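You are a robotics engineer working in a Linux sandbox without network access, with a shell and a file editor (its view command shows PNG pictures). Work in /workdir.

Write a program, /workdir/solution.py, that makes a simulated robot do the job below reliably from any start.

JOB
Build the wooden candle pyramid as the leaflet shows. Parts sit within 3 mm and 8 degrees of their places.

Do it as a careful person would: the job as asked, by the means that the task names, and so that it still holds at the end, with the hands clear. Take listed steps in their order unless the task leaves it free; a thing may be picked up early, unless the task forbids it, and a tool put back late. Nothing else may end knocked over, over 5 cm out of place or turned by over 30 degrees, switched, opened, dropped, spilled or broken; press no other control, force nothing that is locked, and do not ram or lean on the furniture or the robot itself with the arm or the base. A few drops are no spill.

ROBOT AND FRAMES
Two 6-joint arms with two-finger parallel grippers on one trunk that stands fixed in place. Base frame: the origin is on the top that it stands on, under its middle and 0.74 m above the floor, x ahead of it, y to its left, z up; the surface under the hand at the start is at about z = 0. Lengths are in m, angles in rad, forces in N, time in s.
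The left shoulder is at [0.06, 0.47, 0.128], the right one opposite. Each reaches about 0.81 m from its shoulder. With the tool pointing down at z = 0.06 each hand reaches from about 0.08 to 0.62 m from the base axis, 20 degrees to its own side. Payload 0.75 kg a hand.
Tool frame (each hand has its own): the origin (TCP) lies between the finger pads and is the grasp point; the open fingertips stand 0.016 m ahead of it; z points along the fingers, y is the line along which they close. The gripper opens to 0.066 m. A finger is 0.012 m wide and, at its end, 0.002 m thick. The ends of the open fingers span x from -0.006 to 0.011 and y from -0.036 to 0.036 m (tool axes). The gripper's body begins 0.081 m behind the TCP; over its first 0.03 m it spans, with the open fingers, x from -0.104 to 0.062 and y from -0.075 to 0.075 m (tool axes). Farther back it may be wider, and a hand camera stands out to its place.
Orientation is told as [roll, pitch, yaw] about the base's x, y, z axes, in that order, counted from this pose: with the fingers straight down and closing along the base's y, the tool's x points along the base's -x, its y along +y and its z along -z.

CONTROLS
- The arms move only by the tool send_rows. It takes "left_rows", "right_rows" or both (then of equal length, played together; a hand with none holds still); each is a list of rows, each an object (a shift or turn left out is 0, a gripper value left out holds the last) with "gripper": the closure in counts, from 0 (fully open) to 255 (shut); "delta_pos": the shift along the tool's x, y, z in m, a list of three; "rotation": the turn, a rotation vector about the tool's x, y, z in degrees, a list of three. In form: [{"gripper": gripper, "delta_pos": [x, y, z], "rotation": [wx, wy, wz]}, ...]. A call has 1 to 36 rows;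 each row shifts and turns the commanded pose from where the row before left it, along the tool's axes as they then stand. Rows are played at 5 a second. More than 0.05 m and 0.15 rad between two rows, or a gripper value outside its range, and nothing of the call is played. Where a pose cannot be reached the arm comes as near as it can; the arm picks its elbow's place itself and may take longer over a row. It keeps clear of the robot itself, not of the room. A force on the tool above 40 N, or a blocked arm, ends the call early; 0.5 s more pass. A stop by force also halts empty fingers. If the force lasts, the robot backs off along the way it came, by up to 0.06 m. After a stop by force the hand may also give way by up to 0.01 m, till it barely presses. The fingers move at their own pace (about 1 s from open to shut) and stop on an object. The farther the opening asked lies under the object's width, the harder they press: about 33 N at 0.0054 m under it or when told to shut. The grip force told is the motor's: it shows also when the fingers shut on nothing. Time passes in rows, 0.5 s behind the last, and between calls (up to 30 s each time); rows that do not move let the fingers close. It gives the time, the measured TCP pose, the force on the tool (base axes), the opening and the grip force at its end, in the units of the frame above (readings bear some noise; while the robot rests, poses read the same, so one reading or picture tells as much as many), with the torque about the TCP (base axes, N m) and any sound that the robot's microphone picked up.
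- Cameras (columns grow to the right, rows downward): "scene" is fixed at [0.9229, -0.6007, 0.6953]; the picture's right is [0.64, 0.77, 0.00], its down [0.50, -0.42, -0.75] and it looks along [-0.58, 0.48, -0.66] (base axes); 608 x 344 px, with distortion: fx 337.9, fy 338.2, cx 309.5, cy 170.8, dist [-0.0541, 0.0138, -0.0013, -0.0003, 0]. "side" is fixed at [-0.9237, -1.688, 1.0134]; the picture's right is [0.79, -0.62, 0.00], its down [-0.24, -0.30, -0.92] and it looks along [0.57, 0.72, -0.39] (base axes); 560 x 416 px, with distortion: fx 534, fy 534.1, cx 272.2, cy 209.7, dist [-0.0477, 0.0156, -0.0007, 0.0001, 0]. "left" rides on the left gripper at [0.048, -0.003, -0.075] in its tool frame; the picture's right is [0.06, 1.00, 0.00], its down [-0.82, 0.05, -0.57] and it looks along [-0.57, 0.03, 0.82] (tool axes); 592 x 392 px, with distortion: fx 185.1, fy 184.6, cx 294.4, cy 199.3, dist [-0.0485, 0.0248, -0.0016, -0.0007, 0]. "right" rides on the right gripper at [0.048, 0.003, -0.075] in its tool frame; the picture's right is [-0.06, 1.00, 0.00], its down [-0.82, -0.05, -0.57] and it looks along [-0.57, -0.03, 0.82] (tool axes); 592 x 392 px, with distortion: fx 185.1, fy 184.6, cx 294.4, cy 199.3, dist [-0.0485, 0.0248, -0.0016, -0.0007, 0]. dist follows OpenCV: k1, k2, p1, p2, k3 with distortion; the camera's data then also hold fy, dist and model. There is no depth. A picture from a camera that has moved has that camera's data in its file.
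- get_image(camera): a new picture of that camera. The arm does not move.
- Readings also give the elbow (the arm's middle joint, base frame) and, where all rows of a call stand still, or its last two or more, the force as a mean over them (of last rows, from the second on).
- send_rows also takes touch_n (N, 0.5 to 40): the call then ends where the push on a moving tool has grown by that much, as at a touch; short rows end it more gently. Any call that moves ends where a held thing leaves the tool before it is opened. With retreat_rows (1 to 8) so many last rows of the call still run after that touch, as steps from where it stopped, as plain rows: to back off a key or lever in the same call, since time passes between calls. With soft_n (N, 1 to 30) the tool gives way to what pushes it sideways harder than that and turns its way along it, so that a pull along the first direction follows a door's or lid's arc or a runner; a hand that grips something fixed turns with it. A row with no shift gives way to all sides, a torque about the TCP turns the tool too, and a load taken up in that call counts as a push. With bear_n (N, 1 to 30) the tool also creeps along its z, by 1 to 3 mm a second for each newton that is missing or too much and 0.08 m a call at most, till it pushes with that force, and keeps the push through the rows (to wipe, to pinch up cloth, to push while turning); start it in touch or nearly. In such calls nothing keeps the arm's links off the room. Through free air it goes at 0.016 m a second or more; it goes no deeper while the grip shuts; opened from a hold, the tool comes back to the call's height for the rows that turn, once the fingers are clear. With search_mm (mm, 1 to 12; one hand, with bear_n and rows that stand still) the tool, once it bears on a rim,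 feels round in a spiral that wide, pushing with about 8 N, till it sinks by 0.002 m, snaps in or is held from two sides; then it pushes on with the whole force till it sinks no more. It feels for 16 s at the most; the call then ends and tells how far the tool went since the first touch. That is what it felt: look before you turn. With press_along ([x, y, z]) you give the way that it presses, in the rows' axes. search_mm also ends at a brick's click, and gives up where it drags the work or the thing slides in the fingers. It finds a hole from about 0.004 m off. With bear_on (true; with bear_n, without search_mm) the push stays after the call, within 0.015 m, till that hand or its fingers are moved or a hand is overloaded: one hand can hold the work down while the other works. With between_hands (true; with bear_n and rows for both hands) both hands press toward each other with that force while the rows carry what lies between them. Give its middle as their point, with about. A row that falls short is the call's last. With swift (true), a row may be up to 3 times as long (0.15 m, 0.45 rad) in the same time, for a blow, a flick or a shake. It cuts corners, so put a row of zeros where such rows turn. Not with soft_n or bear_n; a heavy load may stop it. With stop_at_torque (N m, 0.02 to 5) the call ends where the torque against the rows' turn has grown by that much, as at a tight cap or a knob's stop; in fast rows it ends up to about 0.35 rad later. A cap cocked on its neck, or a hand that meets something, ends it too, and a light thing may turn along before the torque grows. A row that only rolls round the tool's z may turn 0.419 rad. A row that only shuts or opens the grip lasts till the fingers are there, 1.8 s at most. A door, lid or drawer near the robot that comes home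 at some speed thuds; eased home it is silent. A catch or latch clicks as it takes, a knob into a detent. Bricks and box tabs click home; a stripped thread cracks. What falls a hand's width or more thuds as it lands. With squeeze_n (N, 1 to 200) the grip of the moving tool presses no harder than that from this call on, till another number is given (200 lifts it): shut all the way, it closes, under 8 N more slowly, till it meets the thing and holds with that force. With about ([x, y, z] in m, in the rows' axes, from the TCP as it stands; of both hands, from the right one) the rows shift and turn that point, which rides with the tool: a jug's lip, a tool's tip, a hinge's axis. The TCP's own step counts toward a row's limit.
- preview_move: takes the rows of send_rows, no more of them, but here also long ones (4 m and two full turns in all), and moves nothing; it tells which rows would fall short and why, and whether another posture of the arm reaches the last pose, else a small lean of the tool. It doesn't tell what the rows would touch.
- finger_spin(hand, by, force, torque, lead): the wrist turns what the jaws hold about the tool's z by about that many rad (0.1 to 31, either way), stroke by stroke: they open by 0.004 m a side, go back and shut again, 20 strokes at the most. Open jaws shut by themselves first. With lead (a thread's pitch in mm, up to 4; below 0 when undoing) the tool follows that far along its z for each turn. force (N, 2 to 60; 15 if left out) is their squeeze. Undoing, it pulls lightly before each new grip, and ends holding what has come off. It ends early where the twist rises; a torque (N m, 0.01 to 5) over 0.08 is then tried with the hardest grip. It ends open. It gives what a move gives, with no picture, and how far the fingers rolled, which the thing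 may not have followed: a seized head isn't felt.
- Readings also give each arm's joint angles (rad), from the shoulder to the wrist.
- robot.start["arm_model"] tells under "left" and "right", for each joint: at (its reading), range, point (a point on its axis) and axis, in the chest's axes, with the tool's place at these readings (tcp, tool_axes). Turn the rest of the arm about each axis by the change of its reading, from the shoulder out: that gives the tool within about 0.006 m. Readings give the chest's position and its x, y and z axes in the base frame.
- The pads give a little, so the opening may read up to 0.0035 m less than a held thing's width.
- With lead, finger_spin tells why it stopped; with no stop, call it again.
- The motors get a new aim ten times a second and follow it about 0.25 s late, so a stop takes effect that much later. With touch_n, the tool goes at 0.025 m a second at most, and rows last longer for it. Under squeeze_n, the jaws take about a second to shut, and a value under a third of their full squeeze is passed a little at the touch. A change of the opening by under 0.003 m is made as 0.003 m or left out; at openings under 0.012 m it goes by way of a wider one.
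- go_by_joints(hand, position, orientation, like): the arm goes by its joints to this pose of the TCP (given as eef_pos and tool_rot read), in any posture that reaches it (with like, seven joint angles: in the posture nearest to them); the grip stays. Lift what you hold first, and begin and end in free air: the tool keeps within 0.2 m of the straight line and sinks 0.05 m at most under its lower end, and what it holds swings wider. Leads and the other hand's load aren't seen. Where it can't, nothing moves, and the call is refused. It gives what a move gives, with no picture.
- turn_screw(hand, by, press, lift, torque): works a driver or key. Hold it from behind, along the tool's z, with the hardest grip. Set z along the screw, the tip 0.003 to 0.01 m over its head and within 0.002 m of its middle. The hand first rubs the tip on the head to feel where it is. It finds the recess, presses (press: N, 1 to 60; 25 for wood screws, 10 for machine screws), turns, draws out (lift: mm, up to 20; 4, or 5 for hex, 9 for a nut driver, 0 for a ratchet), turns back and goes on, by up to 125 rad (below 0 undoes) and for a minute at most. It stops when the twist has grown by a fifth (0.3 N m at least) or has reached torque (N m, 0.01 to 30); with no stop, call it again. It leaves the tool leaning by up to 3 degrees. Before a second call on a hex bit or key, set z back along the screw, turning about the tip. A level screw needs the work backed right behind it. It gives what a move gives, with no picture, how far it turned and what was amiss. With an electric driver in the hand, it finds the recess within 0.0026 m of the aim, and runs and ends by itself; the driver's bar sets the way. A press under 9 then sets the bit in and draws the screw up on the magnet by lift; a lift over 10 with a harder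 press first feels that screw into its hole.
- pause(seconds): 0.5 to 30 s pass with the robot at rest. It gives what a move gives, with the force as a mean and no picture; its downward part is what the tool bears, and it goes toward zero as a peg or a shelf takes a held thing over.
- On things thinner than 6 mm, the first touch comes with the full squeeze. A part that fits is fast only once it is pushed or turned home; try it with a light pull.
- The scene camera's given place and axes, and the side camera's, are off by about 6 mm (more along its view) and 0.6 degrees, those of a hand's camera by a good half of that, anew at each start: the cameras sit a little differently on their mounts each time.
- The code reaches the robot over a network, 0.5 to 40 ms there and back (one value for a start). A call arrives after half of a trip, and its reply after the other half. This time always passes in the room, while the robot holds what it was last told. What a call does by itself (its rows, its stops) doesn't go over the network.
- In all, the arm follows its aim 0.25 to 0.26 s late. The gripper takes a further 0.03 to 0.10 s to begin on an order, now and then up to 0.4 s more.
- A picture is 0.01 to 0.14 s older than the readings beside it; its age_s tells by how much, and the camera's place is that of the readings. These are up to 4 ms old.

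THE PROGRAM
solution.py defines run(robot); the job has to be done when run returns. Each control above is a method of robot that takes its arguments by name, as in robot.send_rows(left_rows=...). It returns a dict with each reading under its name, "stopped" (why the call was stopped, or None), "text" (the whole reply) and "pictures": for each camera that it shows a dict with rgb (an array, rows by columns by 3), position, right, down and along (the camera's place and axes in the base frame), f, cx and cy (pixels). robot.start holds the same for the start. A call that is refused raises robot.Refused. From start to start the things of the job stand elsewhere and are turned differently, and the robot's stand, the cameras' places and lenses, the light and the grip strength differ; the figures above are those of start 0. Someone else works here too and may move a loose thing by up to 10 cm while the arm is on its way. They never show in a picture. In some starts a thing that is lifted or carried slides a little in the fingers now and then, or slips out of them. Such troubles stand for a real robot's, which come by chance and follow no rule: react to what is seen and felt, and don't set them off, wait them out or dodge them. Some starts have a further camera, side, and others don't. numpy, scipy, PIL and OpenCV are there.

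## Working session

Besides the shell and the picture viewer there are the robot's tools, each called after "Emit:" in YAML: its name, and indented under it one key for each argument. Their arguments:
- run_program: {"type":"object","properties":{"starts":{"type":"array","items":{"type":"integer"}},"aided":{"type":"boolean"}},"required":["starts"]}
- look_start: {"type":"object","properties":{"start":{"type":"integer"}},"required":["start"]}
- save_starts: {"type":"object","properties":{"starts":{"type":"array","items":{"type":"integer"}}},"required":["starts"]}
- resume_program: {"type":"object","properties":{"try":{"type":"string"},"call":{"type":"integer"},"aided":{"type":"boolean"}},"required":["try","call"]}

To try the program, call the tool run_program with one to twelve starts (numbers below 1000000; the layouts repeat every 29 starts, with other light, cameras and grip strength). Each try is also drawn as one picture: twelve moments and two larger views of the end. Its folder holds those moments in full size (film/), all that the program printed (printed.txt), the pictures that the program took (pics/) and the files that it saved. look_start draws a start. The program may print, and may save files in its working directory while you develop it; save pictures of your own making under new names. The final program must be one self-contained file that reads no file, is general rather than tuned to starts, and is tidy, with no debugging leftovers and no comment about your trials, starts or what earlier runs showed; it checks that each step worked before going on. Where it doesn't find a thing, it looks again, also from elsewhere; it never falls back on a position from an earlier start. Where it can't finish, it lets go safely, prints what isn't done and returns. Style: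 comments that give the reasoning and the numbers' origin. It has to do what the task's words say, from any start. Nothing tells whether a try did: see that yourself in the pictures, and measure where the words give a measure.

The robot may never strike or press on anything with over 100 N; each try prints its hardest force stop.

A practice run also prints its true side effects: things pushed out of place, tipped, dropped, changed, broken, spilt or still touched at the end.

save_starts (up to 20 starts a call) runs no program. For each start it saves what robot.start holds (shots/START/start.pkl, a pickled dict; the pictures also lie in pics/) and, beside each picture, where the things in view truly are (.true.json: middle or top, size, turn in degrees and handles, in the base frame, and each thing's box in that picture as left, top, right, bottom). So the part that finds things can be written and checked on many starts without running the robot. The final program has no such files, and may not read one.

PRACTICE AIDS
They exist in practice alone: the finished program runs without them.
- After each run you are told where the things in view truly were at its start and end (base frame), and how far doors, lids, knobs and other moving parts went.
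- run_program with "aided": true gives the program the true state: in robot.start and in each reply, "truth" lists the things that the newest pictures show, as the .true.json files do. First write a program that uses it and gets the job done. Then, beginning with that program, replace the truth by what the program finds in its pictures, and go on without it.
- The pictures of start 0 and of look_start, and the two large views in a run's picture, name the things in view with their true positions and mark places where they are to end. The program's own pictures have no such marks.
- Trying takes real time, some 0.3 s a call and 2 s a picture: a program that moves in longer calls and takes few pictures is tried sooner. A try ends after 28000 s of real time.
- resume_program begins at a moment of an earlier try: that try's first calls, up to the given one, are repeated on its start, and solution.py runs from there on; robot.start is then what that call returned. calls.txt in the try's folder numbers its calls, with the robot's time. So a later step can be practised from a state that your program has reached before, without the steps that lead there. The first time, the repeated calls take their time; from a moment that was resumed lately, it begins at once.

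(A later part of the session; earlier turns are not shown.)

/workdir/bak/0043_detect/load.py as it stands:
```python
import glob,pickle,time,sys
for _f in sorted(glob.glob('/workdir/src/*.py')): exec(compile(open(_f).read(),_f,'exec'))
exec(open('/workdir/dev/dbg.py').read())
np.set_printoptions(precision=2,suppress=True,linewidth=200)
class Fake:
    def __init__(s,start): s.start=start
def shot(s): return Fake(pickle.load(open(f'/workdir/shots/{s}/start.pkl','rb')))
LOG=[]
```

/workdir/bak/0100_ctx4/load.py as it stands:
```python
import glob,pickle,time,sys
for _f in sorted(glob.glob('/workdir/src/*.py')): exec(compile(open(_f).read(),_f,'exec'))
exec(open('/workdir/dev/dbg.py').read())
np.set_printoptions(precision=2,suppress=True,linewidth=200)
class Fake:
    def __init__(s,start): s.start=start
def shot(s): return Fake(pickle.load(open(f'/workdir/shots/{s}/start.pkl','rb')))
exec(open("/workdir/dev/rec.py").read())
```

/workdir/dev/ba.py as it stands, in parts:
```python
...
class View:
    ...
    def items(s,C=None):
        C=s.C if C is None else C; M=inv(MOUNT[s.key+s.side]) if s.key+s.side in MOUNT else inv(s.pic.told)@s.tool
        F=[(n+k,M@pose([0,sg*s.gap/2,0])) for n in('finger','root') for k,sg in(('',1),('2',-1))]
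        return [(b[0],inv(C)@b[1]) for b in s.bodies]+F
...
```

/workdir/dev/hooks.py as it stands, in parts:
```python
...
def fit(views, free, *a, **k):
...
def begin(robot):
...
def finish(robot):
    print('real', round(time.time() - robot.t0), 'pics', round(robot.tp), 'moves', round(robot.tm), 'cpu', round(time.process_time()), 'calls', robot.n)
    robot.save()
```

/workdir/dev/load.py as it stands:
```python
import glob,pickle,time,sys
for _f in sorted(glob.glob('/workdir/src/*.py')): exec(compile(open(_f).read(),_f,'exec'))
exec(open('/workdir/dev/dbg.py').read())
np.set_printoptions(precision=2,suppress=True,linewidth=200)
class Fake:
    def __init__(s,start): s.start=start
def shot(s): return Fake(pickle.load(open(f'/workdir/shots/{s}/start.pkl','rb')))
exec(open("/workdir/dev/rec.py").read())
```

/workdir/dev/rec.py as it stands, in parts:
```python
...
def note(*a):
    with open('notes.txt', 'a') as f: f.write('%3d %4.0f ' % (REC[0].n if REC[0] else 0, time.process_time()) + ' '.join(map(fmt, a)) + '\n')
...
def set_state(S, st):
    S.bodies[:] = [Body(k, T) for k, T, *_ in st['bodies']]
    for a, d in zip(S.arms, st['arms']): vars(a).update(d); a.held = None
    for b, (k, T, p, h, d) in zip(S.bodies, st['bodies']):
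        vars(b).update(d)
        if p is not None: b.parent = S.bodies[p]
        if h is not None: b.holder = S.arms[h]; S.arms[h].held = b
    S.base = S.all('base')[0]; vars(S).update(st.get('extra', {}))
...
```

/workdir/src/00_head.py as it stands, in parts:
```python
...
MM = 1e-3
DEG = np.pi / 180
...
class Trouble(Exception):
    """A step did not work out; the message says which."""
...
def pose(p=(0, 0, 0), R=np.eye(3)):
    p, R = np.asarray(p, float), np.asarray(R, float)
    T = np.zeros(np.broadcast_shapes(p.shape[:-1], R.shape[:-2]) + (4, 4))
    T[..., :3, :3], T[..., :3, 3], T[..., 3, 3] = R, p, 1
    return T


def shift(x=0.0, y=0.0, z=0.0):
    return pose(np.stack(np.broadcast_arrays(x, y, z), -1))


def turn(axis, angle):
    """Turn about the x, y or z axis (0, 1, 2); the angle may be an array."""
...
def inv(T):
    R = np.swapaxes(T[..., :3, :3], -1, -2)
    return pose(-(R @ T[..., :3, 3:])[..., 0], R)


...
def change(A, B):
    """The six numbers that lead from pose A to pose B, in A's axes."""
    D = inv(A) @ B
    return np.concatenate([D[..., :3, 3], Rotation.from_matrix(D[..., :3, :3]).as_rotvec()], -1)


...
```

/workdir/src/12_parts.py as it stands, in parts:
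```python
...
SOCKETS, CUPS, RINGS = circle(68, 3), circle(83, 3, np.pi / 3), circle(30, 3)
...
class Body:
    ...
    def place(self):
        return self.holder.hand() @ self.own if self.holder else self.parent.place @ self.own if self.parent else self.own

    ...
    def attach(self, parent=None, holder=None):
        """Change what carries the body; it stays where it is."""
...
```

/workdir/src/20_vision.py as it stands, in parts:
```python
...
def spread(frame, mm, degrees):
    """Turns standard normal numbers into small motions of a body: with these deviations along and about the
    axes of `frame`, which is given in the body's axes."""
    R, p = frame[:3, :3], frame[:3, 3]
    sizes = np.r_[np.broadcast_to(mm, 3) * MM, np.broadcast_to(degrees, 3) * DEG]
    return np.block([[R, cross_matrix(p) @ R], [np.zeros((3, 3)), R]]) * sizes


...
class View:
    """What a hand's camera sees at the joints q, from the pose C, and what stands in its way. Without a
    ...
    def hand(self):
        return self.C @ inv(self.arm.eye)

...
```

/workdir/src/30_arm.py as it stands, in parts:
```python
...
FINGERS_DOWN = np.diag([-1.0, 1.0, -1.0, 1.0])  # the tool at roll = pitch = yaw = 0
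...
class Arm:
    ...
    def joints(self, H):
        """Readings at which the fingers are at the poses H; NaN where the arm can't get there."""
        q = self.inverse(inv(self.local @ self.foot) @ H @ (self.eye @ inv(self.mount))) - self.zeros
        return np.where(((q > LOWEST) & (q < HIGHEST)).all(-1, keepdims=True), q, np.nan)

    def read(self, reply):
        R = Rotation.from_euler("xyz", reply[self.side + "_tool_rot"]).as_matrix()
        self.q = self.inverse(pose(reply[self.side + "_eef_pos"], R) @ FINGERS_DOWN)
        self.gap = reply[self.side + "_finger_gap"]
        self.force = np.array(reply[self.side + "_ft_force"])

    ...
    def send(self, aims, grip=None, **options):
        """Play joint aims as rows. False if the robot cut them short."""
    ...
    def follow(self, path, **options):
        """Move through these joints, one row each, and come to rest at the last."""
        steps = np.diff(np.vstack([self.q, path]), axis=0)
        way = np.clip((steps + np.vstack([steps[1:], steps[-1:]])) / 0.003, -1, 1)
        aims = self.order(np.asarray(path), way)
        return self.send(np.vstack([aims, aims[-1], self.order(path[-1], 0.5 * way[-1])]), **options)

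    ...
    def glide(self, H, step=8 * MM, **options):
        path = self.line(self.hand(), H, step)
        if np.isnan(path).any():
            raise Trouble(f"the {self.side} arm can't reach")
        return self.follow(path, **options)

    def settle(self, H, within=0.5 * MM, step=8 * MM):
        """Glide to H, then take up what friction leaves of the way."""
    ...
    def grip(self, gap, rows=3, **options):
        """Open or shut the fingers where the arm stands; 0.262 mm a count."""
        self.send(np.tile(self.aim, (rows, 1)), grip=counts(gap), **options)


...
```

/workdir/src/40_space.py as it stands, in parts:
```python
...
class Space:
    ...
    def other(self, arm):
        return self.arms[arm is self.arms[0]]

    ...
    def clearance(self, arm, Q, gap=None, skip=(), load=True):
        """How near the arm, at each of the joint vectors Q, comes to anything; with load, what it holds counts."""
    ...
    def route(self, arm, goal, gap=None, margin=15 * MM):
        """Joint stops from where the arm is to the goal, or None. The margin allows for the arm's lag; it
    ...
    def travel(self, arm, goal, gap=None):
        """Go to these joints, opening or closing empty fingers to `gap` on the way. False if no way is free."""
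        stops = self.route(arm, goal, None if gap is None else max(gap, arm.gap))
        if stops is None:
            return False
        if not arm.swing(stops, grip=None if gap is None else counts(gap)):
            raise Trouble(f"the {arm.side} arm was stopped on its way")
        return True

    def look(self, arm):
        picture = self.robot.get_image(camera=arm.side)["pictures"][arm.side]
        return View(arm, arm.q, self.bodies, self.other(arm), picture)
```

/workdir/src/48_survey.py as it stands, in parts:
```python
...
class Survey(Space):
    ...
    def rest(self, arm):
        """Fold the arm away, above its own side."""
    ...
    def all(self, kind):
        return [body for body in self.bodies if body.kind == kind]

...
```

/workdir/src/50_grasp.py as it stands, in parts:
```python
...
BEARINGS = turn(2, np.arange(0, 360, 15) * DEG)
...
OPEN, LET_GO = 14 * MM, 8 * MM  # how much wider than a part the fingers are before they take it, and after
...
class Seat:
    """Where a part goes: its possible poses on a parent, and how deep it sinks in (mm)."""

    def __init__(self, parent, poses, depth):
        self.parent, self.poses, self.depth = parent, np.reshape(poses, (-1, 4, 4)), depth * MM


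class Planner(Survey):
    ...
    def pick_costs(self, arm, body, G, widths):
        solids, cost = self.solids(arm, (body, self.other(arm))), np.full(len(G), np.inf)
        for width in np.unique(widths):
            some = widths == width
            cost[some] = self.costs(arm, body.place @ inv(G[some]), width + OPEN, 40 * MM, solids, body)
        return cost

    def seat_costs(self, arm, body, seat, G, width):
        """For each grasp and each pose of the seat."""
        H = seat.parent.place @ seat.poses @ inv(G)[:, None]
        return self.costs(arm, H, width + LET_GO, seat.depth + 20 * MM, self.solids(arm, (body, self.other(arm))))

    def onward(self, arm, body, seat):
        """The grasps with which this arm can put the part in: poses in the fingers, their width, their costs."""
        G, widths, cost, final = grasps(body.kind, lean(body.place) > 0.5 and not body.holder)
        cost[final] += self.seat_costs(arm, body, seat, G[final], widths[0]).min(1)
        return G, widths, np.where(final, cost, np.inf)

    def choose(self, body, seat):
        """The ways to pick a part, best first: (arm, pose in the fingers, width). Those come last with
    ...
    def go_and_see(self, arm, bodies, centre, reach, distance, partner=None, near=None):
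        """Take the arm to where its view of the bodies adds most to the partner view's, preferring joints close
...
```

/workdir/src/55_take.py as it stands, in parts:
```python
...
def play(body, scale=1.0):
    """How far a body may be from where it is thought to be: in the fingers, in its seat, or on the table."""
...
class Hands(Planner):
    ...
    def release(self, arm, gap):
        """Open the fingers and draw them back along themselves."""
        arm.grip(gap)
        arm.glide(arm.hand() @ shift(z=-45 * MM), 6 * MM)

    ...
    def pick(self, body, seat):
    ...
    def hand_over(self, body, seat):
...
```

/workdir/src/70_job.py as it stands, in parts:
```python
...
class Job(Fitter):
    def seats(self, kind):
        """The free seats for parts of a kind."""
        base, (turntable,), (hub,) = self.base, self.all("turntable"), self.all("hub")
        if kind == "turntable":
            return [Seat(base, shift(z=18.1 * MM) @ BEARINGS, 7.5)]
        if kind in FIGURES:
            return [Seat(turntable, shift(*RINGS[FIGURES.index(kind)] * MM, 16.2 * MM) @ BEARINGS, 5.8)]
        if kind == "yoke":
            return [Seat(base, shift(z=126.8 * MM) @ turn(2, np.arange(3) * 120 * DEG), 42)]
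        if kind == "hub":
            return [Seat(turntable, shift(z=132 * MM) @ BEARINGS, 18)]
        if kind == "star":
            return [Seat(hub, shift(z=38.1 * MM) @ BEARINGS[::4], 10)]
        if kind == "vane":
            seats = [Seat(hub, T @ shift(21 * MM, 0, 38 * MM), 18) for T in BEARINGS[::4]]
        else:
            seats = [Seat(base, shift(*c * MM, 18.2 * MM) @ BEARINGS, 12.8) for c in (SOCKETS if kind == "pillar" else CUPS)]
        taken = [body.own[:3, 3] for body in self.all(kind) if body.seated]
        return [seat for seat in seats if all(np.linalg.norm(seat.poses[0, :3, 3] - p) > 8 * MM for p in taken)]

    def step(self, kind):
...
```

```bash
cd /workdir; cut -c9- runs/015_start7/notes.txt
```

```text
 CHECKPOINT resumed
 arrive aim-c [3.7 -11.7 8.2 -1.0 0.2 7.0] dq [315.8 -344.1 304.0 -47.1 -91.4 120.6] dp [58.4 127.5 35.5]
 zero aim-c [3.5 -11.1 7.3 -0.9 0.6 6.8] dq [0.2 -0.6 0.9 -0.1 -0.4 0.2] dp [-0.100 0.200 -0.100]
 zero aim-c [2.5 -10.7 6.6 -0.2 1.0 5.3] dq [1.0 -0.4 0.7 -0.7 -0.4 1.4] dp [0.100 0.300 -0.100]
 zero aim-c [2.0 -10.5 5.6 0.1 1.8 4.7] dq [0.5 -0.2 0.9 -0.3 -0.8 0.6] dp [0.000 0.200 -0.200]
 zero aim-c [2.3 -10.4 5.2 -0.2 2.1 5.2] dq [-0.3 -0.1 0.4 0.2 -0.3 -0.5] dp [-0.100 0.000 -0.100]
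 zero aim-c [2.0 -10.2 4.9 0.0 2.1 4.8] dq [0.2 -0.3 0.2 -0.2 -0.0 0.4] dp [0.000 0.100 -0.000]
 pause aim-c [2.1 -9.9 4.3 -0.1 2.5 4.9] dq [-0.0 -0.3 0.7 0.1 -0.3 -0.1] dp [-0.100 0.100 -0.100]
 pause aim-c [1.8 -9.6 4.0 0.1 2.5 4.6] dq [0.2 -0.3 0.2 -0.2 -0.0 0.4] dp [-0.000 0.100 0.000]
 pause aim-c [1.6 -9.4 3.8 0.3 2.5 4.2] dq [0.2 -0.3 0.2 -0.2 -0.0 0.4] dp [0.000 0.100 -0.000]
 other aim-c [1.9 -9.2 3.6 0.1 2.5 4.6] dq [-0.3 -0.2 0.2 0.2 0.0 -0.4] dp [-0.100 0.000 0.000]
 other aim-c [1.9 -9.2 3.6 0.1 2.5 4.6] dq [0.0 0.0 0.0 0.0 0.0 0.0] dp [0.000 0.000 0.000]
 other aim-c [1.6 -8.9 3.3 0.3 2.5 4.3] dq [0.2 -0.3 0.2 -0.2 -0.0 0.4] dp [0.000 0.100 -0.000]
 grip aim-c [2.7 -9.0 2.6 -8.7 4.7 12.2] dq [-1.1 0.1 0.7 8.9 -2.2 -8.0] dp [0.700 0.300 0.000]
 grip aim-c [1.9 -8.6 3.0 -4.2 4.2 7.2] dq [0.8 -0.3 -0.5 -4.5 0.5 5.1] dp [-0.200 -0.200 0.200]
 grip aim-c [3.1 -8.6 3.4 -6.4 3.6 11.7] dq [-1.2 -0.0 -0.3 2.2 0.6 -4.6] dp [-0.100 -0.100 0.100]
 zero20 aim-c [1.0 -7.9 5.3 -1.6 1.4 6.0] dq [2.1 -0.7 -2.0 -4.9 2.3 5.7] dp [0.200 0.000 0.700]
 step1 aim-c [2.8 -4.8 5.2 -6.0 1.1 11.0] dq [-1.8 -0.1 0.2 4.4 0.3 -5.0] dp [-0.100 -0.000 -0.000]
 step1 aim-c [1.5 -1.7 4.5 -2.5 5.9 7.3] dq [1.3 -0.1 0.6 -3.4 -4.8 3.7] dp [0.400 -0.500 0.200]
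 step1 aim-c [1.5 1.1 4.3 -2.6 6.3 7.4] dq [0.0 0.1 0.2 0.0 -0.4 -0.0] dp [-0.000 0.000 -0.100]
 step1 aim-c [2.1 4.2 3.9 0.4 5.7 7.4] dq [-0.6 -0.1 0.4 -2.9 0.6 -0.0] dp [-0.600 -0.200 -0.200]
 step1 aim-c [2.2 5.9 4.3 -7.6 4.3 10.1] dq [-0.1 1.4 -0.4 8.0 1.3 -2.7] dp [0.700 0.700 -0.400]
 step1 aim-c [3.1 8.6 3.4 -8.3 5.4 11.5] dq [-0.8 0.3 0.8 0.7 -1.0 -1.3] dp [-0.200 -0.100 -0.300]
 step1 aim-c [2.4 10.7 1.3 -6.1 7.7 4.8] dq [0.6 0.9 2.1 -2.3 -2.4 6.7] dp [-0.2 0.1 -0.9]
 step1 aim-c [3.5 5.2 2.3 -3.4 6.4 3.7] dq [-1.1 2.5 -0.9 -2.6 1.3 1.1] dp [-0.500 -0.500 -0.700]
 step1 aim-c [1.9 2.3 1.8 0.8 6.1 -2.8] dq [1.6 -0.1 0.4 -4.2 0.3 6.5] dp [-0.100 0.200 -0.200]
 step1 aim-c [2.4 -0.9 0.8 -0.7 4.2 0.5] dq [-0.5 0.2 1.0 1.5 2.0 -3.4] dp [-0.400 0.500 -0.600]
 step1 aim-c [2.2 -4.5 1.7 1.3 2.0 -1.3] dq [0.2 0.6 -0.9 -2.0 2.2 1.8] dp [-0.200 -0.000 -0.100]
 step1 aim-c [1.5 -7.3 1.5 4.9 2.1 -4.7] dq [0.7 -0.3 0.2 -3.6 -0.2 3.4] dp [-0.200 -0.100 0.000]
 step1 aim-c [1.7 -9.8 0.2 -2.7 4.5 0.6] dq [-0.2 -0.5 1.3 7.6 -2.4 -5.3] dp [0.700 0.500 -0.000]
 step1 aim-c [2.1 -12.2 -0.6 -4.0 6.7 2.9] dq [-0.3 -0.6 0.8 1.2 -2.2 -2.2] dp [0.100 -0.100 0.100]
 step2 aim-c [2.1 -11.9 1.7 -4.0 7.0 3.0] dq [-0.0 -0.3 0.7 0.1 -0.4 -0.1] dp [-0.100 0.100 -0.100]
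 step2 aim-c [1.5 -11.6 2.8 -3.5 6.6 1.9] dq [0.6 -0.4 1.9 -0.6 0.4 1.0] dp [-0.300 0.600 -0.600]
 step2 aim-c [2.0 -11.4 1.9 -3.8 7.3 2.8] dq [-0.5 -0.2 3.9 0.3 -0.7 -0.8] dp [-0.8 0.7 -1.3]
 step2 aim-c [0.1 -10.4 -1.1 0.7 8.5 -2.4] dq [1.9 -1.1 5.9 -4.5 -1.1 5.1] dp [-1.0 1.3 -1.7]
 step2 aim-c [-1.4 -10.1 1.0 4.8 9.4 -6.8] dq [1.5 -0.2 0.9 -4.1 -0.9 4.5] dp [-0.100 0.100 -0.200]
 step2 aim-c [-3.3 -10.8 5.0 6.4 7.3 -9.8] dq [1.9 0.7 -1.0 -1.6 2.1 3.0] dp [0.300 0.400 -0.100]
 step2 aim-c [-3.0 -9.9 -0.9 6.1 10.2 -9.2] dq [-0.3 -1.0 8.9 0.3 -2.9 -0.7] dp [-1.5 1.6 -2.6]
 step2 aim-c [-3.0 -9.6 -4.5 6.0 10.5 -9.1] dq [-0.0 -0.3 0.7 0.1 -0.4 -0.1] dp [-0.100 0.100 -0.100]
 step2 aim-c [-3.2 -10.1 -6.5 6.7 6.0 -9.9] dq [0.2 0.5 -1.0 -0.6 4.5 0.8] dp [-0.300 0.400 -0.200]
 step2 aim-c [-2.6 -9.9 -8.7 6.5 4.0 -9.4] dq [-0.6 -0.3 -0.8 0.2 2.1 -0.5] dp [-0.200 -0.000 0.200]
 step2 aim-c [-2.0 -9.3 -11.4 8.8 4.1 -7.9] dq [-0.6 -0.6 -0.3 -2.2 -0.1 -1.5] dp [-0.300 -0.400 0.300]
 step2 aim-c [-1.6 -8.9 -14.6 3.3 9.5 -1.3] dq [-0.4 -0.4 0.1 5.5 -5.4 -6.6] dp [1.0 -0.4 0.6]
 step2 aim-c [-1.9 -8.5 -13.8 4.2 7.4 -3.3] dq [0.2 -0.4 -3.8 -1.0 2.1 2.0] dp [0.5 -0.6 1.3]
 step2 aim-c [-0.6 -8.5 -9.6 2.7 5.1 -0.2] dq [-1.3 0.0 -7.2 1.5 2.3 -3.1] dp [1.0 -1.5 2.4]
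 step4 aim-c [-1.0 -7.8 -10.2 3.6 10.0 -0.3] dq [0.4 -0.8 0.6 -0.9 -1.9 0.1] dp [0.100 -0.100 0.200]
 step4 aim-c [-0.8 -8.0 -8.8 3.6 11.9 -0.2] dq [-0.2 0.3 -1.4 0.0 1.1 -0.2] dp [0.100 -0.200 0.300]
 step4 aim-c [0.5 -8.7 -7.1 -4.4 7.4 5.0] dq [-1.3 0.7 -1.8 8.0 7.5 -5.2] dp [0.0 1.0 -0.2]
 step4 aim-c [0.8 -7.8 -7.9 -4.9 12.3 5.7] dq [-0.3 -1.0 0.8 0.5 -1.8 -0.7] dp [0.000 -0.100 0.200]
 step4 aim-c [0.7 -7.7 -7.3 -1.8 5.6 4.7] dq [0.0 -0.1 -0.7 -3.1 9.7 1.0] dp [-1.2 1.0 -0.6]
 step4 aim-c [0.8 -7.7 -6.6 -0.4 8.0 2.0] dq [-0.1 -0.1 -0.7 -1.3 0.6 2.7] dp [-0.100 -0.200 0.200]
 step4 aim-c [0.6 -7.6 -5.9 -0.2 10.3 1.5] dq [0.3 -0.1 -0.7 -0.3 0.7 0.5] dp [0.100 -0.000 0.200]
 step4 aim-c [0.3 -7.6 -5.5 0.1 7.0 1.0] dq [0.3 0.1 -0.4 -0.2 0.3 0.4] dp [0.100 0.000 0.100]
 step4 aim-c [-2.1 -6.8 -7.0 1.3 6.7 -2.0] dq [2.4 -0.9 1.5 -1.3 -2.8 3.0] dp [0.500 0.400 -0.000]
 step4 aim-c [-3.0 -6.6 -6.3 3.3 5.0 -4.2] dq [0.8 -0.2 -0.7 -1.9 -1.3 2.2] dp [0.300 -0.300 0.400]
 step4 aim-c [-2.9 -6.7 -5.8 2.6 1.6 -2.8] dq [-0.0 0.1 -0.5 0.7 0.4 -1.4] dp [0.100 -0.000 0.100]
 step4 aim-c [-1.6 -5.7 -7.4 1.6 1.0 1.1] dq [-1.3 -1.1 1.6 1.0 -2.4 -3.8] dp [-0.300 -0.200 0.000]
 step4 aim-c [-1.7 -5.9 -6.5 1.7 -2.7 0.9] dq [0.0 0.2 -0.9 -0.1 0.7 0.1] dp [0.100 -0.100 0.200]
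 step4 aim-c [-1.6 -6.3 -5.6 3.1 6.0 -1.5] dq [-0.0 0.4 -0.9 -1.4 -11.7 2.4] dp [1.3 -2.0 1.2]
```

```bash
cd /workdir; cat > dev/x9.py <<'E'

def run(robot):
    robot, S, cfg = begin(robot)
    a, b = S.arms
    try:
        H = shift(0.25, 0.17, 0.2) @ turn(2, -1.2) @ turn(1, -0.9) @ FINGERS_DOWN
        S.travel(a, a.joints(H)); a.read(robot.pause(seconds=8.0))
        for k in range(10):
            if k < 7: a.grip(0.066 - 0.004 * (k % 2))
            else: a.send((a.aim + np.eye(6)[1] * 0.003 * (-1) ** k)[None])
            rep = robot.last
            v = S.look(a); p = robot.log[-1]['rep']['pictures']['left']
            Cp = pose(p['position'], np.array([p['right'], p['down'], p['along']]).T)
            v.spread = spread(shift(z=0.25), 10, 4)
            fit([v], {b: spread(np.eye(4), 0.001, 0.001) for b in S.bodies if b.kind in ('base', 'turntable')}, ((6, 3), (5, 2.0), (3, 1.2), (3, 0.9), (3, 0.9)))
            if k == 0: C0, E0, P0, j0, q0 = v.C, v.expected, Cp, np.array(rep['left_joint angles']), a.q
            note(k, 'seen', change(C0, v.C) * 1e3, 'read', change(E0, v.expected) * 1e3, 'pic', change(P0, Cp) * 1e3, 'j', (np.array(rep['left_joint angles']) - j0) * 1e3, 'q', (a.q - q0) * 1e3)
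        note(rep['text']); note(list(robot.log[-1]['rep']), robot.log[-1]['rep']['text'], p)
    except Exception:
        traceback.print_exc()
    finish(robot)
E
./cfg 014_start7 188 1 dev/x9.py
```

```text
(no output)
```

Emit:
resume_program:
  try: "014_start7"
  call: 188

```text
start 7: the program ran to its end; ended at 357 s after 22 calls; force stops 0; side effects: none; picture: runs/016_start7/film.png
truly, at the start (base frame, m): pyramid base middle [0.257, 0.036, 0.016], turned -88.0 degrees; wooden pillar middle [0.345, 0.39, 0.069], turned -83.0 degrees; red candle middle [0.286, 0.383, 0.043], turned -83.0 degrees; wooden pillar middle [0.352, 0.33, 0.069], turned -83.0 degrees; red candle middle [0.293, 0.323, 0.043], turned -83.0 degrees; wooden pillar middle [0.359, 0.271, 0.069], turned -83.0 degrees; red candle middle [0.3, 0.264, 0.043], turned -83.0 degrees; pyramid turntable middle [0.176, 0.347, 0.075], turned 112.0 degrees; little fir tree middle [0.457, 0.421, 0.026], turned 72.0 degrees; little snowman middle [0.393, 0.168, 0.026], turned 17.0 degrees; little bell middle [0.2, 0.439, 0.024], turned -169.0 degrees; three-armed yoke middle [0.163, -0.185, 0.007], turned -61.0 degrees; vane hub middle [0.198, -0.37, 0.024], turned 36.0 degrees; wooden vane middle [0.35, -0.125, 0.026], turned 0.0 degrees; wooden vane middle [-0.031, -0.33, 0.011], turned -69.0 degrees; wooden vane middle [0.53, -0.245, 0.011], turned 43.0 degrees
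truly, at the end (base frame, m): pyramid base middle [0.257, 0.035, 0.016], turned -88.0 degrees; wooden pillar middle [0.345, 0.39, 0.069], turned -83.0 degrees; red candle middle [0.286, 0.383, 0.043], turned -83.0 degrees; wooden pillar middle [0.352, 0.33, 0.069], turned -83.0 degrees; red candle middle [0.293, 0.323, 0.043], turned -83.0 degrees; wooden pillar middle [0.359, 0.271, 0.069], turned -83.0 degrees; red candle middle [0.3, 0.264, 0.043], turned -83.0 degrees; pyramid turntable middle [0.257, 0.035, 0.093], turned 91.0 degrees; little fir tree middle [0.242, 0.06, 0.06], turned 28.0 degrees; little snowman middle [0.393, 0.168, 0.026], turned 17.0 degrees; little bell middle [0.287, 0.036, 0.058], turned 163.0 degrees; three-armed yoke middle [0.163, -0.185, 0.007], turned -61.0 degrees; vane hub middle [0.198, -0.37, 0.024], turned 36.0 degrees; wooden vane middle [0.35, -0.125, 0.026], turned 0.0 degrees; wooden vane middle [-0.031, -0.33, 0.011], turned -69.0 degrees; wooden vane middle [0.53, -0.245, 0.011], turned 43.0 degrees
real 18 pics 5 moves 12 cpu 1 calls 210
```

```bash
cd /workdir; cut -c9- runs/016_start7/notes.txt
```

```text
 CHECKPOINT resumed
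 0 seen [0.0 0.0 0.0 0.0 0.0 0.0] read [0.0 0.0 0.0 0.0 0.0 0.0] pic [0.0 0.0 0.0 -0.0 -0.0 -0.0] j [0.0 0.0 0.0 0.0 0.0 0.0 0.0] q [0.0 0.0 0.0 0.0 0.0 0.0]
 1 seen [0.1 -0.4 -0.5 1.9 7.6 -4.0] read [0.3 0.0 -0.4 3.7 7.7 -3.7] pic [0.2 -0.3 -0.3 2.9 7.9 -4.2] j [0.0 0.0 0.0 0.0 -11.0 0.0 17.0] q [0.4 -0.2 -1.0 13.9 1.0 -20.2]
 2 seen [-0.0 0.1 -0.1 -2.1 3.4 -1.7] read [0.1 0.5 -0.2 -1.2 4.0 -1.1] pic [0.4 0.0 0.1 -1.6 3.0 -1.7] j [0.0 0.0 0.0 0.0 0.0 -2.0 2.0] q [0.1 -1.6 -0.4 4.9 -1.0 -8.1]
 3 seen [0.2 0.5 -0.0 -2.0 1.5 -1.3] read [0.1 0.7 -0.1 -1.1 2.0 -0.9] pic [0.4 0.1 0.1 -2.1 1.7 -0.9] j [0.0 0.0 0.0 0.0 2.0 0.0 0.0] q [0.8 -1.5 -1.2 2.5 1.1 -4.4]
 4 seen [0.3 0.3 0.3 -4.6 -1.0 -2.1] read [0.1 0.7 0.3 -2.9 0.1 -0.9] pic [0.1 0.5 0.4 -3.9 -0.5 -1.0] j [-2.0 0.0 0.0 0.0 7.0 0.0 -7.0] q [1.1 -0.3 -1.4 -4.6 0.1 3.6]
 5 seen [0.2 0.3 -0.1 -2.3 3.3 -3.0] read [0.2 0.4 0.0 -1.1 4.4 -2.4] pic [0.4 0.1 0.1 -2.3 3.7 -2.6] j [-2.0 0.0 0.0 0.0 2.0 -2.0 2.0] q [1.0 -0.6 -0.8 2.6 -0.6 -6.6]
 6 seen [0.0 0.2 0.1 -5.1 0.8 -2.9] read [0.2 0.7 0.3 -2.8 0.5 -2.1] pic [0.1 0.3 0.3 -4.1 0.8 -2.2] j [-2.0 0.0 0.0 0.0 9.0 0.0 -5.0] q [2.2 -0.2 -1.5 -6.5 1.1 4.7]
 7 seen [0.2 0.3 0.1 -4.7 0.6 -3.6] read [0.1 0.7 0.2 -2.9 2.4 -2.4] pic [0.1 0.3 0.2 -4.1 1.1 -2.3] j [-2.0 0.0 0.0 0.0 9.0 0.0 -5.0] q [1.1 -0.9 -1.0 -2.7 -0.4 -0.7]
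 8 seen [0.2 0.3 0.1 -5.7 0.3 -3.5] read [0.3 0.6 0.1 -4.7 0.6 -2.2] pic [0.2 0.3 0.4 -4.9 0.3 -2.4] j [-2.0 0.0 0.0 0.0 10.0 0.0 -9.0] q [3.0 -1.1 -0.1 -11.3 -0.1 9.6]
 9 seen [0.2 0.3 0.1 -5.1 0.3 -3.6] read [0.2 0.4 0.1 -4.8 2.5 -2.4] pic [0.1 0.2 0.2 -4.7 0.5 -2.6] j [-2.0 0.0 0.0 2.0 12.0 0.0 -9.0] q [1.9 -1.5 0.9 -8.4 -2.3 5.2]
 clock: 356.7
_pos: [0.2463, 0.1729, 0.1934]
l_rot: [0.028, -0.871, -1.253]
force: [2.6, -2.7, 0.0]
ent: [-0.02, -0.05, 0.0]
ger_gap: 0.066
pper_force: 0.0
nt angles: [0.857, -0.456, 0.0, 2.372, 0.637, 0.473, -0.845]
ow: [0.008, 0.529, 0.424]
f_pos: [0.2401, -0.0236, 0.089]
ol_rot: [0.496, -0.822, 0.857]
_force: [-0.5, 0.2, -0.4]
ment: [-0.02, -0.02, -0.03]
nger_gap: 0.066
ipper_force: 0.0
int angles: [1.042, 0.18, 0.0, 2.138, 1.714, 0.36, -1.592]
bow: [0.1171, -0.3729, 0.4132]
nts allow a turn about the tool's z of: [2.094, -3.84]
sition: [0.0001, 0.0001, 0.1278]
es: [[1.0, 0.0, 0.0], [0.0, 1.0, 0.0], [0.0, 0.0, 1.0]]
 ['stopped', 'text', 'taken', 'pictures'] taken {'position': array([0.21, 0.25, 0.21]), 'right': array([ 0.93,  0.37, -0.03]), 'down': array([ 0.06, -0.07,  1.  ]), 'along': array([ 0.36, -0.93, -0.09]), 'f': 185.1, 'cx': 294.4, 'cy': 199.3, 'fy': 184.6, 'dist': array([-0.05,  0.02, -0.  , -0.  ,  0.  ]), 'model': 'radial', 'age_s': 0.039}
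```

```bash
cd /workdir; cat > /tmp/j2.py <<'E'
exec(open('/workdir/dev/logs.py').read())
import os; os.chdir('/tmp')
run='014_start7'; st=pickle.load(open(f'/workdir/runs/{run}/state_188.pkl','rb')); L=pickle.load(open(f'/workdir/runs/{run}/log.pkl','rb'))
S=Job(Fake(st['start'])); set_state(S,st)
b=S.all('snowman')[0]; seat=S.seats('snowman')[0]
print('base',S.base.place[:3,3],'ring',(seat.parent.place@seat.poses[0])[:3,3])
for a in S.arms:
    G,w,c=S.onward(a,b,seat); p=S.pick_costs(a,b,G,w)
    print(a.side,'seat',c.reshape(10,24).min(1),'pick',p.reshape(10,24).min(1))
arm,G,w=next(S.choose(b,seat))
for e in L['log']:
    if e['name']!='get_image':
        for a in S.arms: a.read(e['rep'])
b.holder=arm; b.own=G; arm.held=b; arm.width=w
cost=S.seat_costs(arm,b,seat,G[None],w)[0]; print(cost)
for k in np.argsort(cost)[:3]:
  for lift in (0,10,26,50,80):
    q=arm.joints(seat.parent.place@seat.poses[k]@shift(z=lift*MM)@inv(G)); t=time.time()
    print(k,lift,q,S.clearance(arm,q[None])*1e3, S.route(arm,q) is not None if np.isfinite(q).all() else None,round(time.time()-t,2))
print(arm.q,S.clearance(arm,arm.q[None]),S.other(arm).q)
E
python3 /tmp/j2.py
```

```text
base [0.26 0.03 0.  ] ring [0.25 0.01 0.03]
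left seat [2.   2.05 1.78 2.36 1.28 1.28 1.95 1.53 1.45 1.66] pick [1.35 1.26 1.17 1.03 1.04 1.15 1.28 1.41 2.21  inf]
right seat [1.82 3.33 2.48 2.98 1.45 0.93 0.96 1.21 1.34 1.53] pick [ inf  inf  inf  inf  inf  inf  inf 1.95 1.84  inf]
[ inf  inf  inf  inf  inf 2.7  1.63 1.71 1.77  inf  inf  inf  inf  inf  inf  inf  inf  inf 2.29 1.1  1.7   inf  inf  inf]
19 0 [-1.14  0.51  1.4  -0.12  1.16  1.01] [0.] False 0.77
19 10 [-1.14  0.5   1.39 -0.12  1.19  1.  ] [4.1] False 0.72
19 26 [-1.14  0.48  1.36 -0.12  1.23  1.  ] [9.] True 0.54
19 50 [-1.14  0.46  1.31 -0.11  1.3   0.98] [9.] True 0.5
19 80 [-1.14  0.44  1.24 -0.11  1.39  0.97] [12.5] True 0.61
6 0 [-1.25  0.62  1.2   0.19  1.43 -2.08] [0.] True 0.8
6 10 [-1.25  0.62  1.18  0.19  1.46 -2.07] [4.1] True 0.77
6 26 [-1.25  0.6   1.15  0.19  1.5  -2.07] [8.] True 0.64
6 50 [-1.25  0.59  1.09  0.19  1.57 -2.05] [8.59] True 0.66
6 80 [-1.25  0.58  1.01  0.19  1.67 -2.04] [11.59] True 0.64
20 0 [-1.15  0.49  1.44 -0.09  1.11  0.72] [0.] False 0.67
20 10 [-1.15  0.47  1.42 -0.09  1.14  0.72] [1.01] False 0.75
20 26 [-1.15  0.46  1.4  -0.08  1.18  0.71] [1.01] True 0.51
20 50 [-1.15  0.44  1.35 -0.08  1.25  0.71] [1.5] True 0.56
20 80 [-1.15  0.42  1.27 -0.08  1.34  0.69] [5.5] True 0.48
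[-0.74  0.31  1.7   0.03  0.98  0.06] [0.03] [ 0.35 -0.4   1.87  0.03  1.66 -0.01]
```

```bash
cd /workdir; python3 - <<'E'
import re
p='src/50_grasp.py'; s=open(p).read()
s=s.replace('''    """Where a part goes: its possible poses on a parent, and how deep it sinks in (mm)."""

    def __init__(self, parent, poses, depth):
        self.parent, self.poses, self.depth = parent, np.reshape(poses, (-1, 4, 4)), depth * MM
''','''    """Where a part goes: its possible poses on a parent, and the heights above them (mm) at which it has to
    find a hole or a pin."""

    def __init__(self, parent, poses, *mouths):
        self.parent, self.poses, self.mouths = parent, np.reshape(poses, (-1, 4, 4)), np.array(mouths) * MM
        self.depth = self.mouths[0]
''')
open(p,'w').write(s)
p='src/70_job.py'; s=open(p).read()
s=s.replace("turn(2, np.arange(3) * 120 * DEG), 42)]","turn(2, np.arange(3) * 120 * DEG), 41.3, 13.4)]")
s=s.replace('''        if kind == "vane":
            seats = [Seat(hub, T @ shift(21 * MM, 0, 38 * MM), 18) for T in BEARINGS[::4]]
        else:
            seats = [Seat(base, shift(*c * MM, 18.2 * MM) @ BEARINGS, 12.8) for c in (SOCKETS if kind == "pillar" else CUPS)]
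        taken = [body.own[:3, 3] for body in self.all(kind) if body.seated]
        return [seat for seat in seats if all(np.linalg.norm(seat.poses[0, :3, 3] - p) > 8 * MM for p in taken)]
''','''
        def free(T):
            return all(np.linalg.norm(T[:3, 3] - body.own[:3, 3]) > 8 * MM for body in self.all(kind) if body.seated)

        if kind == "vane":
            return [Seat(hub, list(filter(free, BEARINGS[::4] @ shift(21 * MM, 0, 38 * MM))), 18)]
        centres, depth = (SOCKETS, 12.8) if kind == "pillar" else (CUPS, 11)
        return [Seat(base, T @ BEARINGS, depth) for T in filter(free, shift(*centres.T * MM, (31 - depth if kind == "pillar" else 19) * MM))]
''')
open(p,'w').write(s)
p='src/40_space.py'; s=open(p).read()
s=s.replace('''        stops = self.route(arm, goal, None if gap is None else max(gap, arm.gap))
        if stops is None:
            return False
''','''        routes = (self.route(arm, goal, None if gap is None else max(gap, arm.gap), margin * MM) for margin in (15, 15, 9))
        stops = next(filter(None, routes), None) if np.isfinite(goal).all() else None
        if stops is None:
            return False
''')
open(p,'w').write(s)
E
cat > src/60_put.py <<'E'


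# ---------------------------------------------------------------------------- putting a part in

class Insertion:
    """Brings a held part down into its seat, with the other arm's camera as a second eye."""

    def __init__(self, space, body, seat, goal):
        self.space, self.body, self.seat, self.goal = space, body, seat, goal
        self.arm, self.eyes = body.holder, [body.holder]

    def above(self, height):
        """The hand's pose with the part this high over its place."""
        return self.seat.parent.place @ self.goal @ shift(z=height) @ inv(self.body.own)

    def offset(self):
        return change(self.seat.parent.place @ self.goal, self.body.place)

    def height(self):
        return self.offset()[2]

    def call_helper(self):
        helper = self.space.other(self.arm)
        if helper.gap < 0.05:
            helper.grip(0.066)
        mouth = (self.seat.parent.place @ self.goal @ shift(z=self.seat.mouths[-1]))[:3, 3]
        reach = 100 * MM if self.body.kind in ("yoke", "turntable") else 35 * MM
        own = View(self.arm, self.arm.q, self.space.bodies, helper)
        if any(self.space.go_and_see(helper, [self.body, self.seat.parent], mouth, reach, far, own) for far in ((0.11, 0.2), (0.2, 0.32))):
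            self.eyes.append(helper)

    def sight(self):
        """Measure the part against its seat. Returns the share of the part's edges that were found."""
        body, parent = self.body, self.seat.parent
        views = [self.space.look(arm) for arm in self.eyes]
        views[-1].mate = views[0]
        for view in views:
            view.C = view.arm.local @ view.expected
        before = body.own, parent.place
        found = fit(views, {link: play(link) for link in parent.chain + [body]})
        for view in views:
            view.arm.local = view.C @ inv(view.expected)
        note("sight", " ".join("%s %.2f/%d" % (b.kind[:3], s, n) for b, (s, n) in found.items()), "grip", change(before[0], body.own) * 1e3, "parent", change(before[1], parent.place) * 1e3, "\n          offset", self.offset() * 1e3)
        return found[body][0]

    def wiggle(self, height, radius):
        """Two circles at this height, widening to the radius."""
        k = np.arange(1, 18)
        r = radius * np.minimum(k / 10, 1) * (k < 17)
        path = self.arm.joints(shift(r * np.cos(k * np.pi / 4), r * np.sin(k * np.pi / 4)) @ self.above(height))
        if np.isfinite(path).all():
            self.arm.follow(path)

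    def lower(self, mouth, end):
        """Feel the part past a mouth and down to a height. The arm is its own spring, of about 3.5 N a mm: an aim
        2.5 mm under the touch presses lightly, and circling then finds a hole that was just missed."""
        stuck = 0
        while self.height() > end + 0.7 * MM:
            height = self.height()
            aim = min(height, mouth) - 2.5 * MM if height > mouth - MM else max(height - 5 * MM, end - 1.5 * MM)
            self.arm.glide(self.above(aim), 1.7 * MM)
            note("down", aim * 1e3, self.offset() * 1e3, self.arm.force)
            if self.height() > max(aim + 1.5 * MM, end + 0.7 * MM):
                self.wiggle(self.height() - 2.5 * MM, (1.2 + 0.8 * stuck) * MM)
                note("wiggled", self.offset() * 1e3, self.arm.force)
            stuck = stuck + 1 if self.height() > min(height, mouth) - MM else 0
            if stuck == 3:
                return False
        return True

    def enter(self, mouth, end):
        for _ in range(3):
            self.arm.trim = np.zeros(6)
            self.arm.settle(self.above(mouth + 3 * MM), 0.7 * MM, 3 * MM)
            self.sight()
            self.lower(mouth, end)
            self.sight()
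            if self.height() < mouth - 2 * MM:
                self.lower(mouth, end)
            if self.height() < end + 1.5 * MM:
                return
        raise Trouble(f"the {self.body.kind} won't go in")

    def run(self):
        arm, body, mouths = self.arm, self.body, self.seat.mouths
        arm.glide(self.above(mouths[0] + 9 * MM), 5 * MM)
        self.call_helper()
        self.sight()
        for mouth, end in zip(mouths, [*(mouths[1:] + 5 * MM), 0]):
            self.enter(mouth, end)
        arm.glide(arm.hand())  # takes the spring out of the arm, or it would jump as it lets go
        body.attach(parent=self.seat.parent)
        self.space.release(arm, arm.width + LET_GO)
        self.sight()
        note("SEATED", body, change(self.goal, body.own) * 1e3)
        body.seated = True


class Fitter(Hands):
    def insert(self, body, seat):
        arm = body.holder
        arm.local = np.eye(4)
        self.rest(self.other(arm))
        cost = self.seat_costs(arm, body, seat, body.own[None], arm.width)[0]
        for k in np.argsort(cost)[:min(5, np.isfinite(cost).sum())]:
            insertion = Insertion(self, body, seat, seat.poses[k])
            if self.travel(arm, arm.joints(insertion.above(seat.depth + 20 * MM))):
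                note("insert", body, arm.side, cost[k], arm.q)
                return insertion.run()
        raise Trouble(f"no way to the {body.kind}'s place")

    def mount(self, body, seat):
        self.pick(body, seat)
        arm = body.holder
        if np.isinf(self.seat_costs(arm, body, seat, body.own[None], arm.width)).all() or arm.width < 3 * MM:
            self.hand_over(body, seat)
        self.insert(body, seat)
E
./cfg 014_start7 188 9
```

```text
(no output)
```

Emit:
resume_program:
  try: "014_start7"
  call: 188

```text
start 7: the program ran to its end; ended at 483 s after 67 calls; force stops 0; side effects: cp table is still touched; cp snowman is still touched; picture: runs/017_start7/film.png
truly, at the start (base frame, m): pyramid base middle [0.257, 0.036, 0.016], turned -88.0 degrees; wooden pillar middle [0.345, 0.39, 0.069], turned -83.0 degrees; red candle middle [0.286, 0.383, 0.043], turned -83.0 degrees; wooden pillar middle [0.352, 0.33, 0.069], turned -83.0 degrees; red candle middle [0.293, 0.323, 0.043], turned -83.0 degrees; wooden pillar middle [0.359, 0.271, 0.069], turned -83.0 degrees; red candle middle [0.3, 0.264, 0.043], turned -83.0 degrees; pyramid turntable middle [0.176, 0.347, 0.075], turned 112.0 degrees; little fir tree middle [0.457, 0.421, 0.026], turned 72.0 degrees; little snowman middle [0.393, 0.168, 0.026], turned 17.0 degrees; little bell middle [0.2, 0.439, 0.024], turned -169.0 degrees; three-armed yoke middle [0.163, -0.185, 0.007], turned -61.0 degrees; vane hub middle [0.198, -0.37, 0.024], turned 36.0 degrees; wooden vane middle [0.35, -0.125, 0.026], turned 0.0 degrees; wooden vane middle [-0.031, -0.33, 0.011], turned -69.0 degrees; wooden vane middle [0.53, -0.245, 0.011], turned 43.0 degrees
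truly, at the end (base frame, m): pyramid base middle [0.257, 0.035, 0.016], turned -88.0 degrees; wooden pillar middle [0.345, 0.39, 0.069], turned -83.0 degrees; red candle middle [0.286, 0.383, 0.043], turned -83.0 degrees; wooden pillar middle [0.352, 0.33, 0.069], turned -83.0 degrees; red candle middle [0.293, 0.323, 0.043], turned -83.0 degrees; wooden pillar middle [0.359, 0.271, 0.069], turned -83.0 degrees; red candle middle [0.3, 0.264, 0.043], turned -83.0 degrees; pyramid turntable middle [0.264, 0.043, 0.094], turned 90.0 degrees; little fir tree middle [0.247, 0.065, 0.06], turned 26.0 degrees; little snowman middle [0.246, 0.016, 0.091], turned -60.0 degrees; little bell middle [0.291, 0.039, 0.057], turned 161.0 degrees; three-armed yoke middle [0.163, -0.185, 0.007], turned -61.0 degrees; vane hub middle [0.198, -0.37, 0.024], turned 36.0 degrees; wooden vane middle [0.35, -0.125, 0.026], turned 0.0 degrees; wooden vane middle [-0.031, -0.33, 0.011], turned -69.0 degrees; wooden vane middle [0.53, -0.245, 0.011], turned 43.0 degrees
Traceback (most recent call last):
  File "solution.py", line 1791, in run
    S.step(kind); checkpoint(S, kind)
    ~~~~~~^^^^^^
  File "solution.py", line 1691, in step
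    self.mount(body, seat)
    ~~~~~~~~~~^^^^^^^^^^^^
  File "solution.py", line 1658, in mount
    self.insert(body, seat)
    ~~~~~~~~~~~^^^^^^^^^^^^
  File "solution.py", line 1650, in insert
    return insertion.run()
           ~~~~~~~~~~~~~^^
  File "solution.py", line 1631, in run
    self.enter(mouth, end)
    ~~~~~~~~~~^^^^^^^^^^^^
  File "solution.py", line 1623, in enter
    raise Trouble(f"the {self.body.kind} won't go in")
<run_path>.Trouble: the snowman won't go in
real 137 pics 10 moves 123 cpu 5 calls 255
```

```bash
cd /workdir; cut -c1-4,10- runs/017_start7/notes.txt | cut -c1-170
```

```text
188 CHECKPOINT resumed
188 pick snowman left 10 [-0.0 0.0 19.3]
192 track snowman 1 0.537 98.2 [0.7 -0.6 0.2 7.7 -2.6 0.2]
195 track snowman 2 0.523 188 [-0.2 0.2 -0.4 -4.0 1.3 0.0]
203 at grasp [0.2 0.4 -0.4 -1.0 2.2 -0.1]
204 shut 21.2 23.2
207 grip snowman 0.844 0.537 95.4 [0.2 0.1 -1.0 -3.0 -3.5 0.5]
209 insert snowman left 1.11 [-1.1 0.5 1.4 -0.1 1.2 1.0]
213 sight tur 0.66/323 bas 0.56/522 sno 0.53/48 grip [0.0 0.0 -0.6 15.5 11.3 -0.1] parent [0.3 -0.0 0.1 -5.1 6.8 -4.8] 
     offset [3.8 -0.5 26.0 25.1 -15.8 5.0]
219 sight tur 0.67/314 bas 0.57/514 sno 0.51/40 grip [0.0 0.1 -0.1 2.6 -0.5 -0.0] parent [0.0 0.2 0.3 -13.3 12.3 -1.3] 
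     offset [4.8 -0.9 26.1 22.6 -28.6 -1.0]
220 down 3.3 [8.4 -1.5 27.6 5.1 -60.1 -2.7] [0.3 -4.8 27.7]
221 wiggled [0.1 1.5 26.5 3.2 -10.0 1.0] [1.8 -4.4 5.2]
222 down 3.3 [6.4 1.9 27.4 8.3 -53.3 -0.5] [1.9 -5.8 27.6]
223 wiggled [-2.8 1.0 26.5 3.2 -0.1 0.6] [-0.400 0.400 0.100]
224 down 3.3 [6.1 1.4 27.5 8.3 -50.5 -1.0] [-2.0 -0.2 24.9]
225 wiggled [-1.2 1.3 26.5 1.0 -2.2 4.6] [3.3 -6.3 5.2]
227 sight tur 0.61/326 bas 0.56/549 sno 0.52/64 grip [0.1 -0.2 0.2 -1.9 -1.6 0.1] parent [0.1 -0.1 0.8 -25.2 18.0 -9.1] 
     offset [-0.2 0.4 25.2 24.2 15.6 14.2]
233 sight tur 0.64/313 bas 0.56/512 sno 0.50/33 grip [-0.1 0.2 0.4 3.1 2.0 -0.0] parent [-0.2 0.1 0.2 -6.4 15.1 -15.3] 
     offset [5.7 0.4 26.9 27.5 -38.2 9.5]
234 down 3.3 [7.5 -2.5 27.8 10.5 -54.6 -1.9] [0.3 -3.5 26.6]
235 wiggled [-0.4 -0.5 26.5 3.8 -4.1 1.5] [2.3 -6.9 6.2]
236 down 3.3 [8.0 -0.8 27.7 12.1 -54.8 1.3] [-0.9 0.7 26.3]
237 wiggled [0.3 -0.3 26.8 4.4 -4.7 -0.4] [1.4 -2.8 5.4]
238 down 3.3 [8.1 0.3 27.7 12.2 -52.1 2.8] [-1.1 -0.2 25.5]
239 wiggled [-1.6 -0.7 26.7 2.5 -2.8 4.2] [3.4 -5.8 5.5]
241 sight tur 0.56/320 bas 0.57/538 sno 0.49/71 grip [0.0 -0.0 -0.1 -6.8 -6.1 0.1] parent [-0.0 -0.3 0.3 -22.8 7.1 -4.5] 
     offset [-0.8 -1.1 25.7 10.0 11.8 8.6]
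247 sight tur 0.65/308 bas 0.57/511 sno 0.53/37 grip [-0.0 0.1 -0.0 7.9 3.4 -0.1] parent [-0.4 0.2 -0.0 -3.3 12.6 -9.6] 
     offset [5.5 -0.0 26.7 29.4 -35.9 6.4]
248 down 3.3 [8.1 -0.7 27.5 15.2 -52.1 -2.7] [0.6 -1.0 25.4]
249 wiggled [0.1 0.5 26.8 3.0 -5.9 -3.3] [1.8 -4.7 3.3]
250 down 3.3 [8.6 1.6 27.9 12.1 -54.6 2.1] [3.8 -5.8 26.7]
251 wiggled [-1.3 -0.0 26.8 1.0 1.7 -2.6] [2.3 -3.7 3.4]
252 down 3.3 [9.7 2.5 27.7 13.5 -53.3 1.9] [3.6 -5.4 26.8]
253 wiggled [-0.5 0.8 26.9 1.7 -1.9 -2.1] [3.8 -5.6 5.0]
255 sight tur 0.56/312 bas 0.58/538 sno 0.49/55 grip [0.0 -0.1 -0.0 -3.2 -2.1 0.1] parent [0.3 -0.3 0.4 -20.9 17.3 18.1] 
     offset [-0.7 -0.9 25.7 20.3 13.2 -20.3]
```

```bash
cd /workdir; cat > /tmp/j3.py <<'E'
exec(open('/workdir/dev/logs.py').read())
import os; os.chdir('/tmp')
run='017_start7'; st=pickle.load(open(f'/workdir/runs/{run}/state_188.pkl','rb')); L=pickle.load(open(f'/workdir/runs/{run}/log.pkl','rb'))
S=Job(Fake(st['start'])); set_state(S,st); t=S.all('turntable')[0]; a=S.arms[0]; a.local=np.eye(4)
for e in L['log']:
    if e['name']!='get_image':
        a.read(e['rep'])
        if e['n'] in(208,209,210,214,215,220,221): print(e['n'],(inv(a.hand())@t.place@shift(z=.15))[:3,3]*1e3, a.force, a.gap)
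E
python3 /tmp/j3.py; ls runs/017_start7/pics | head -20
```

```text
208 [ 42.01   9.83 -12.21] [-2.9  8.  -2.8] 0.0216
209 [ 18.43   0.42 -78.09] [ 0.2 -0.8  0.8] 0.0216
210 [ 18.73   0.13 -82.27] [-0.4 -2.3 13.5] 0.0216
214 [ 19.38  -0.31 -82.38] [-0.2 -3.8 18.4] 0.0216
215 [ 16.77  -1.02 -81.3 ] [-0.9 -3.2 22.7] 0.0216
220 [ 14.91  -1.27 -80.82] [ 0.3 -4.8 27.7] 0.0216
221 [ 10.62  -1.31 -79.83] [ 1.8 -4.4  5.2] 0.0216
227_right.json
227_right.png
231_left.json
231_left.png
235_left.json
235_left.png
247_left.json
247_left.png
253_left.json
253_left.png
254_right.json
254_right.png
259_left.json
259_left.png
260_right.json
260_right.png
268_left.json
268_left.png
269_right.json
269_right.png
```

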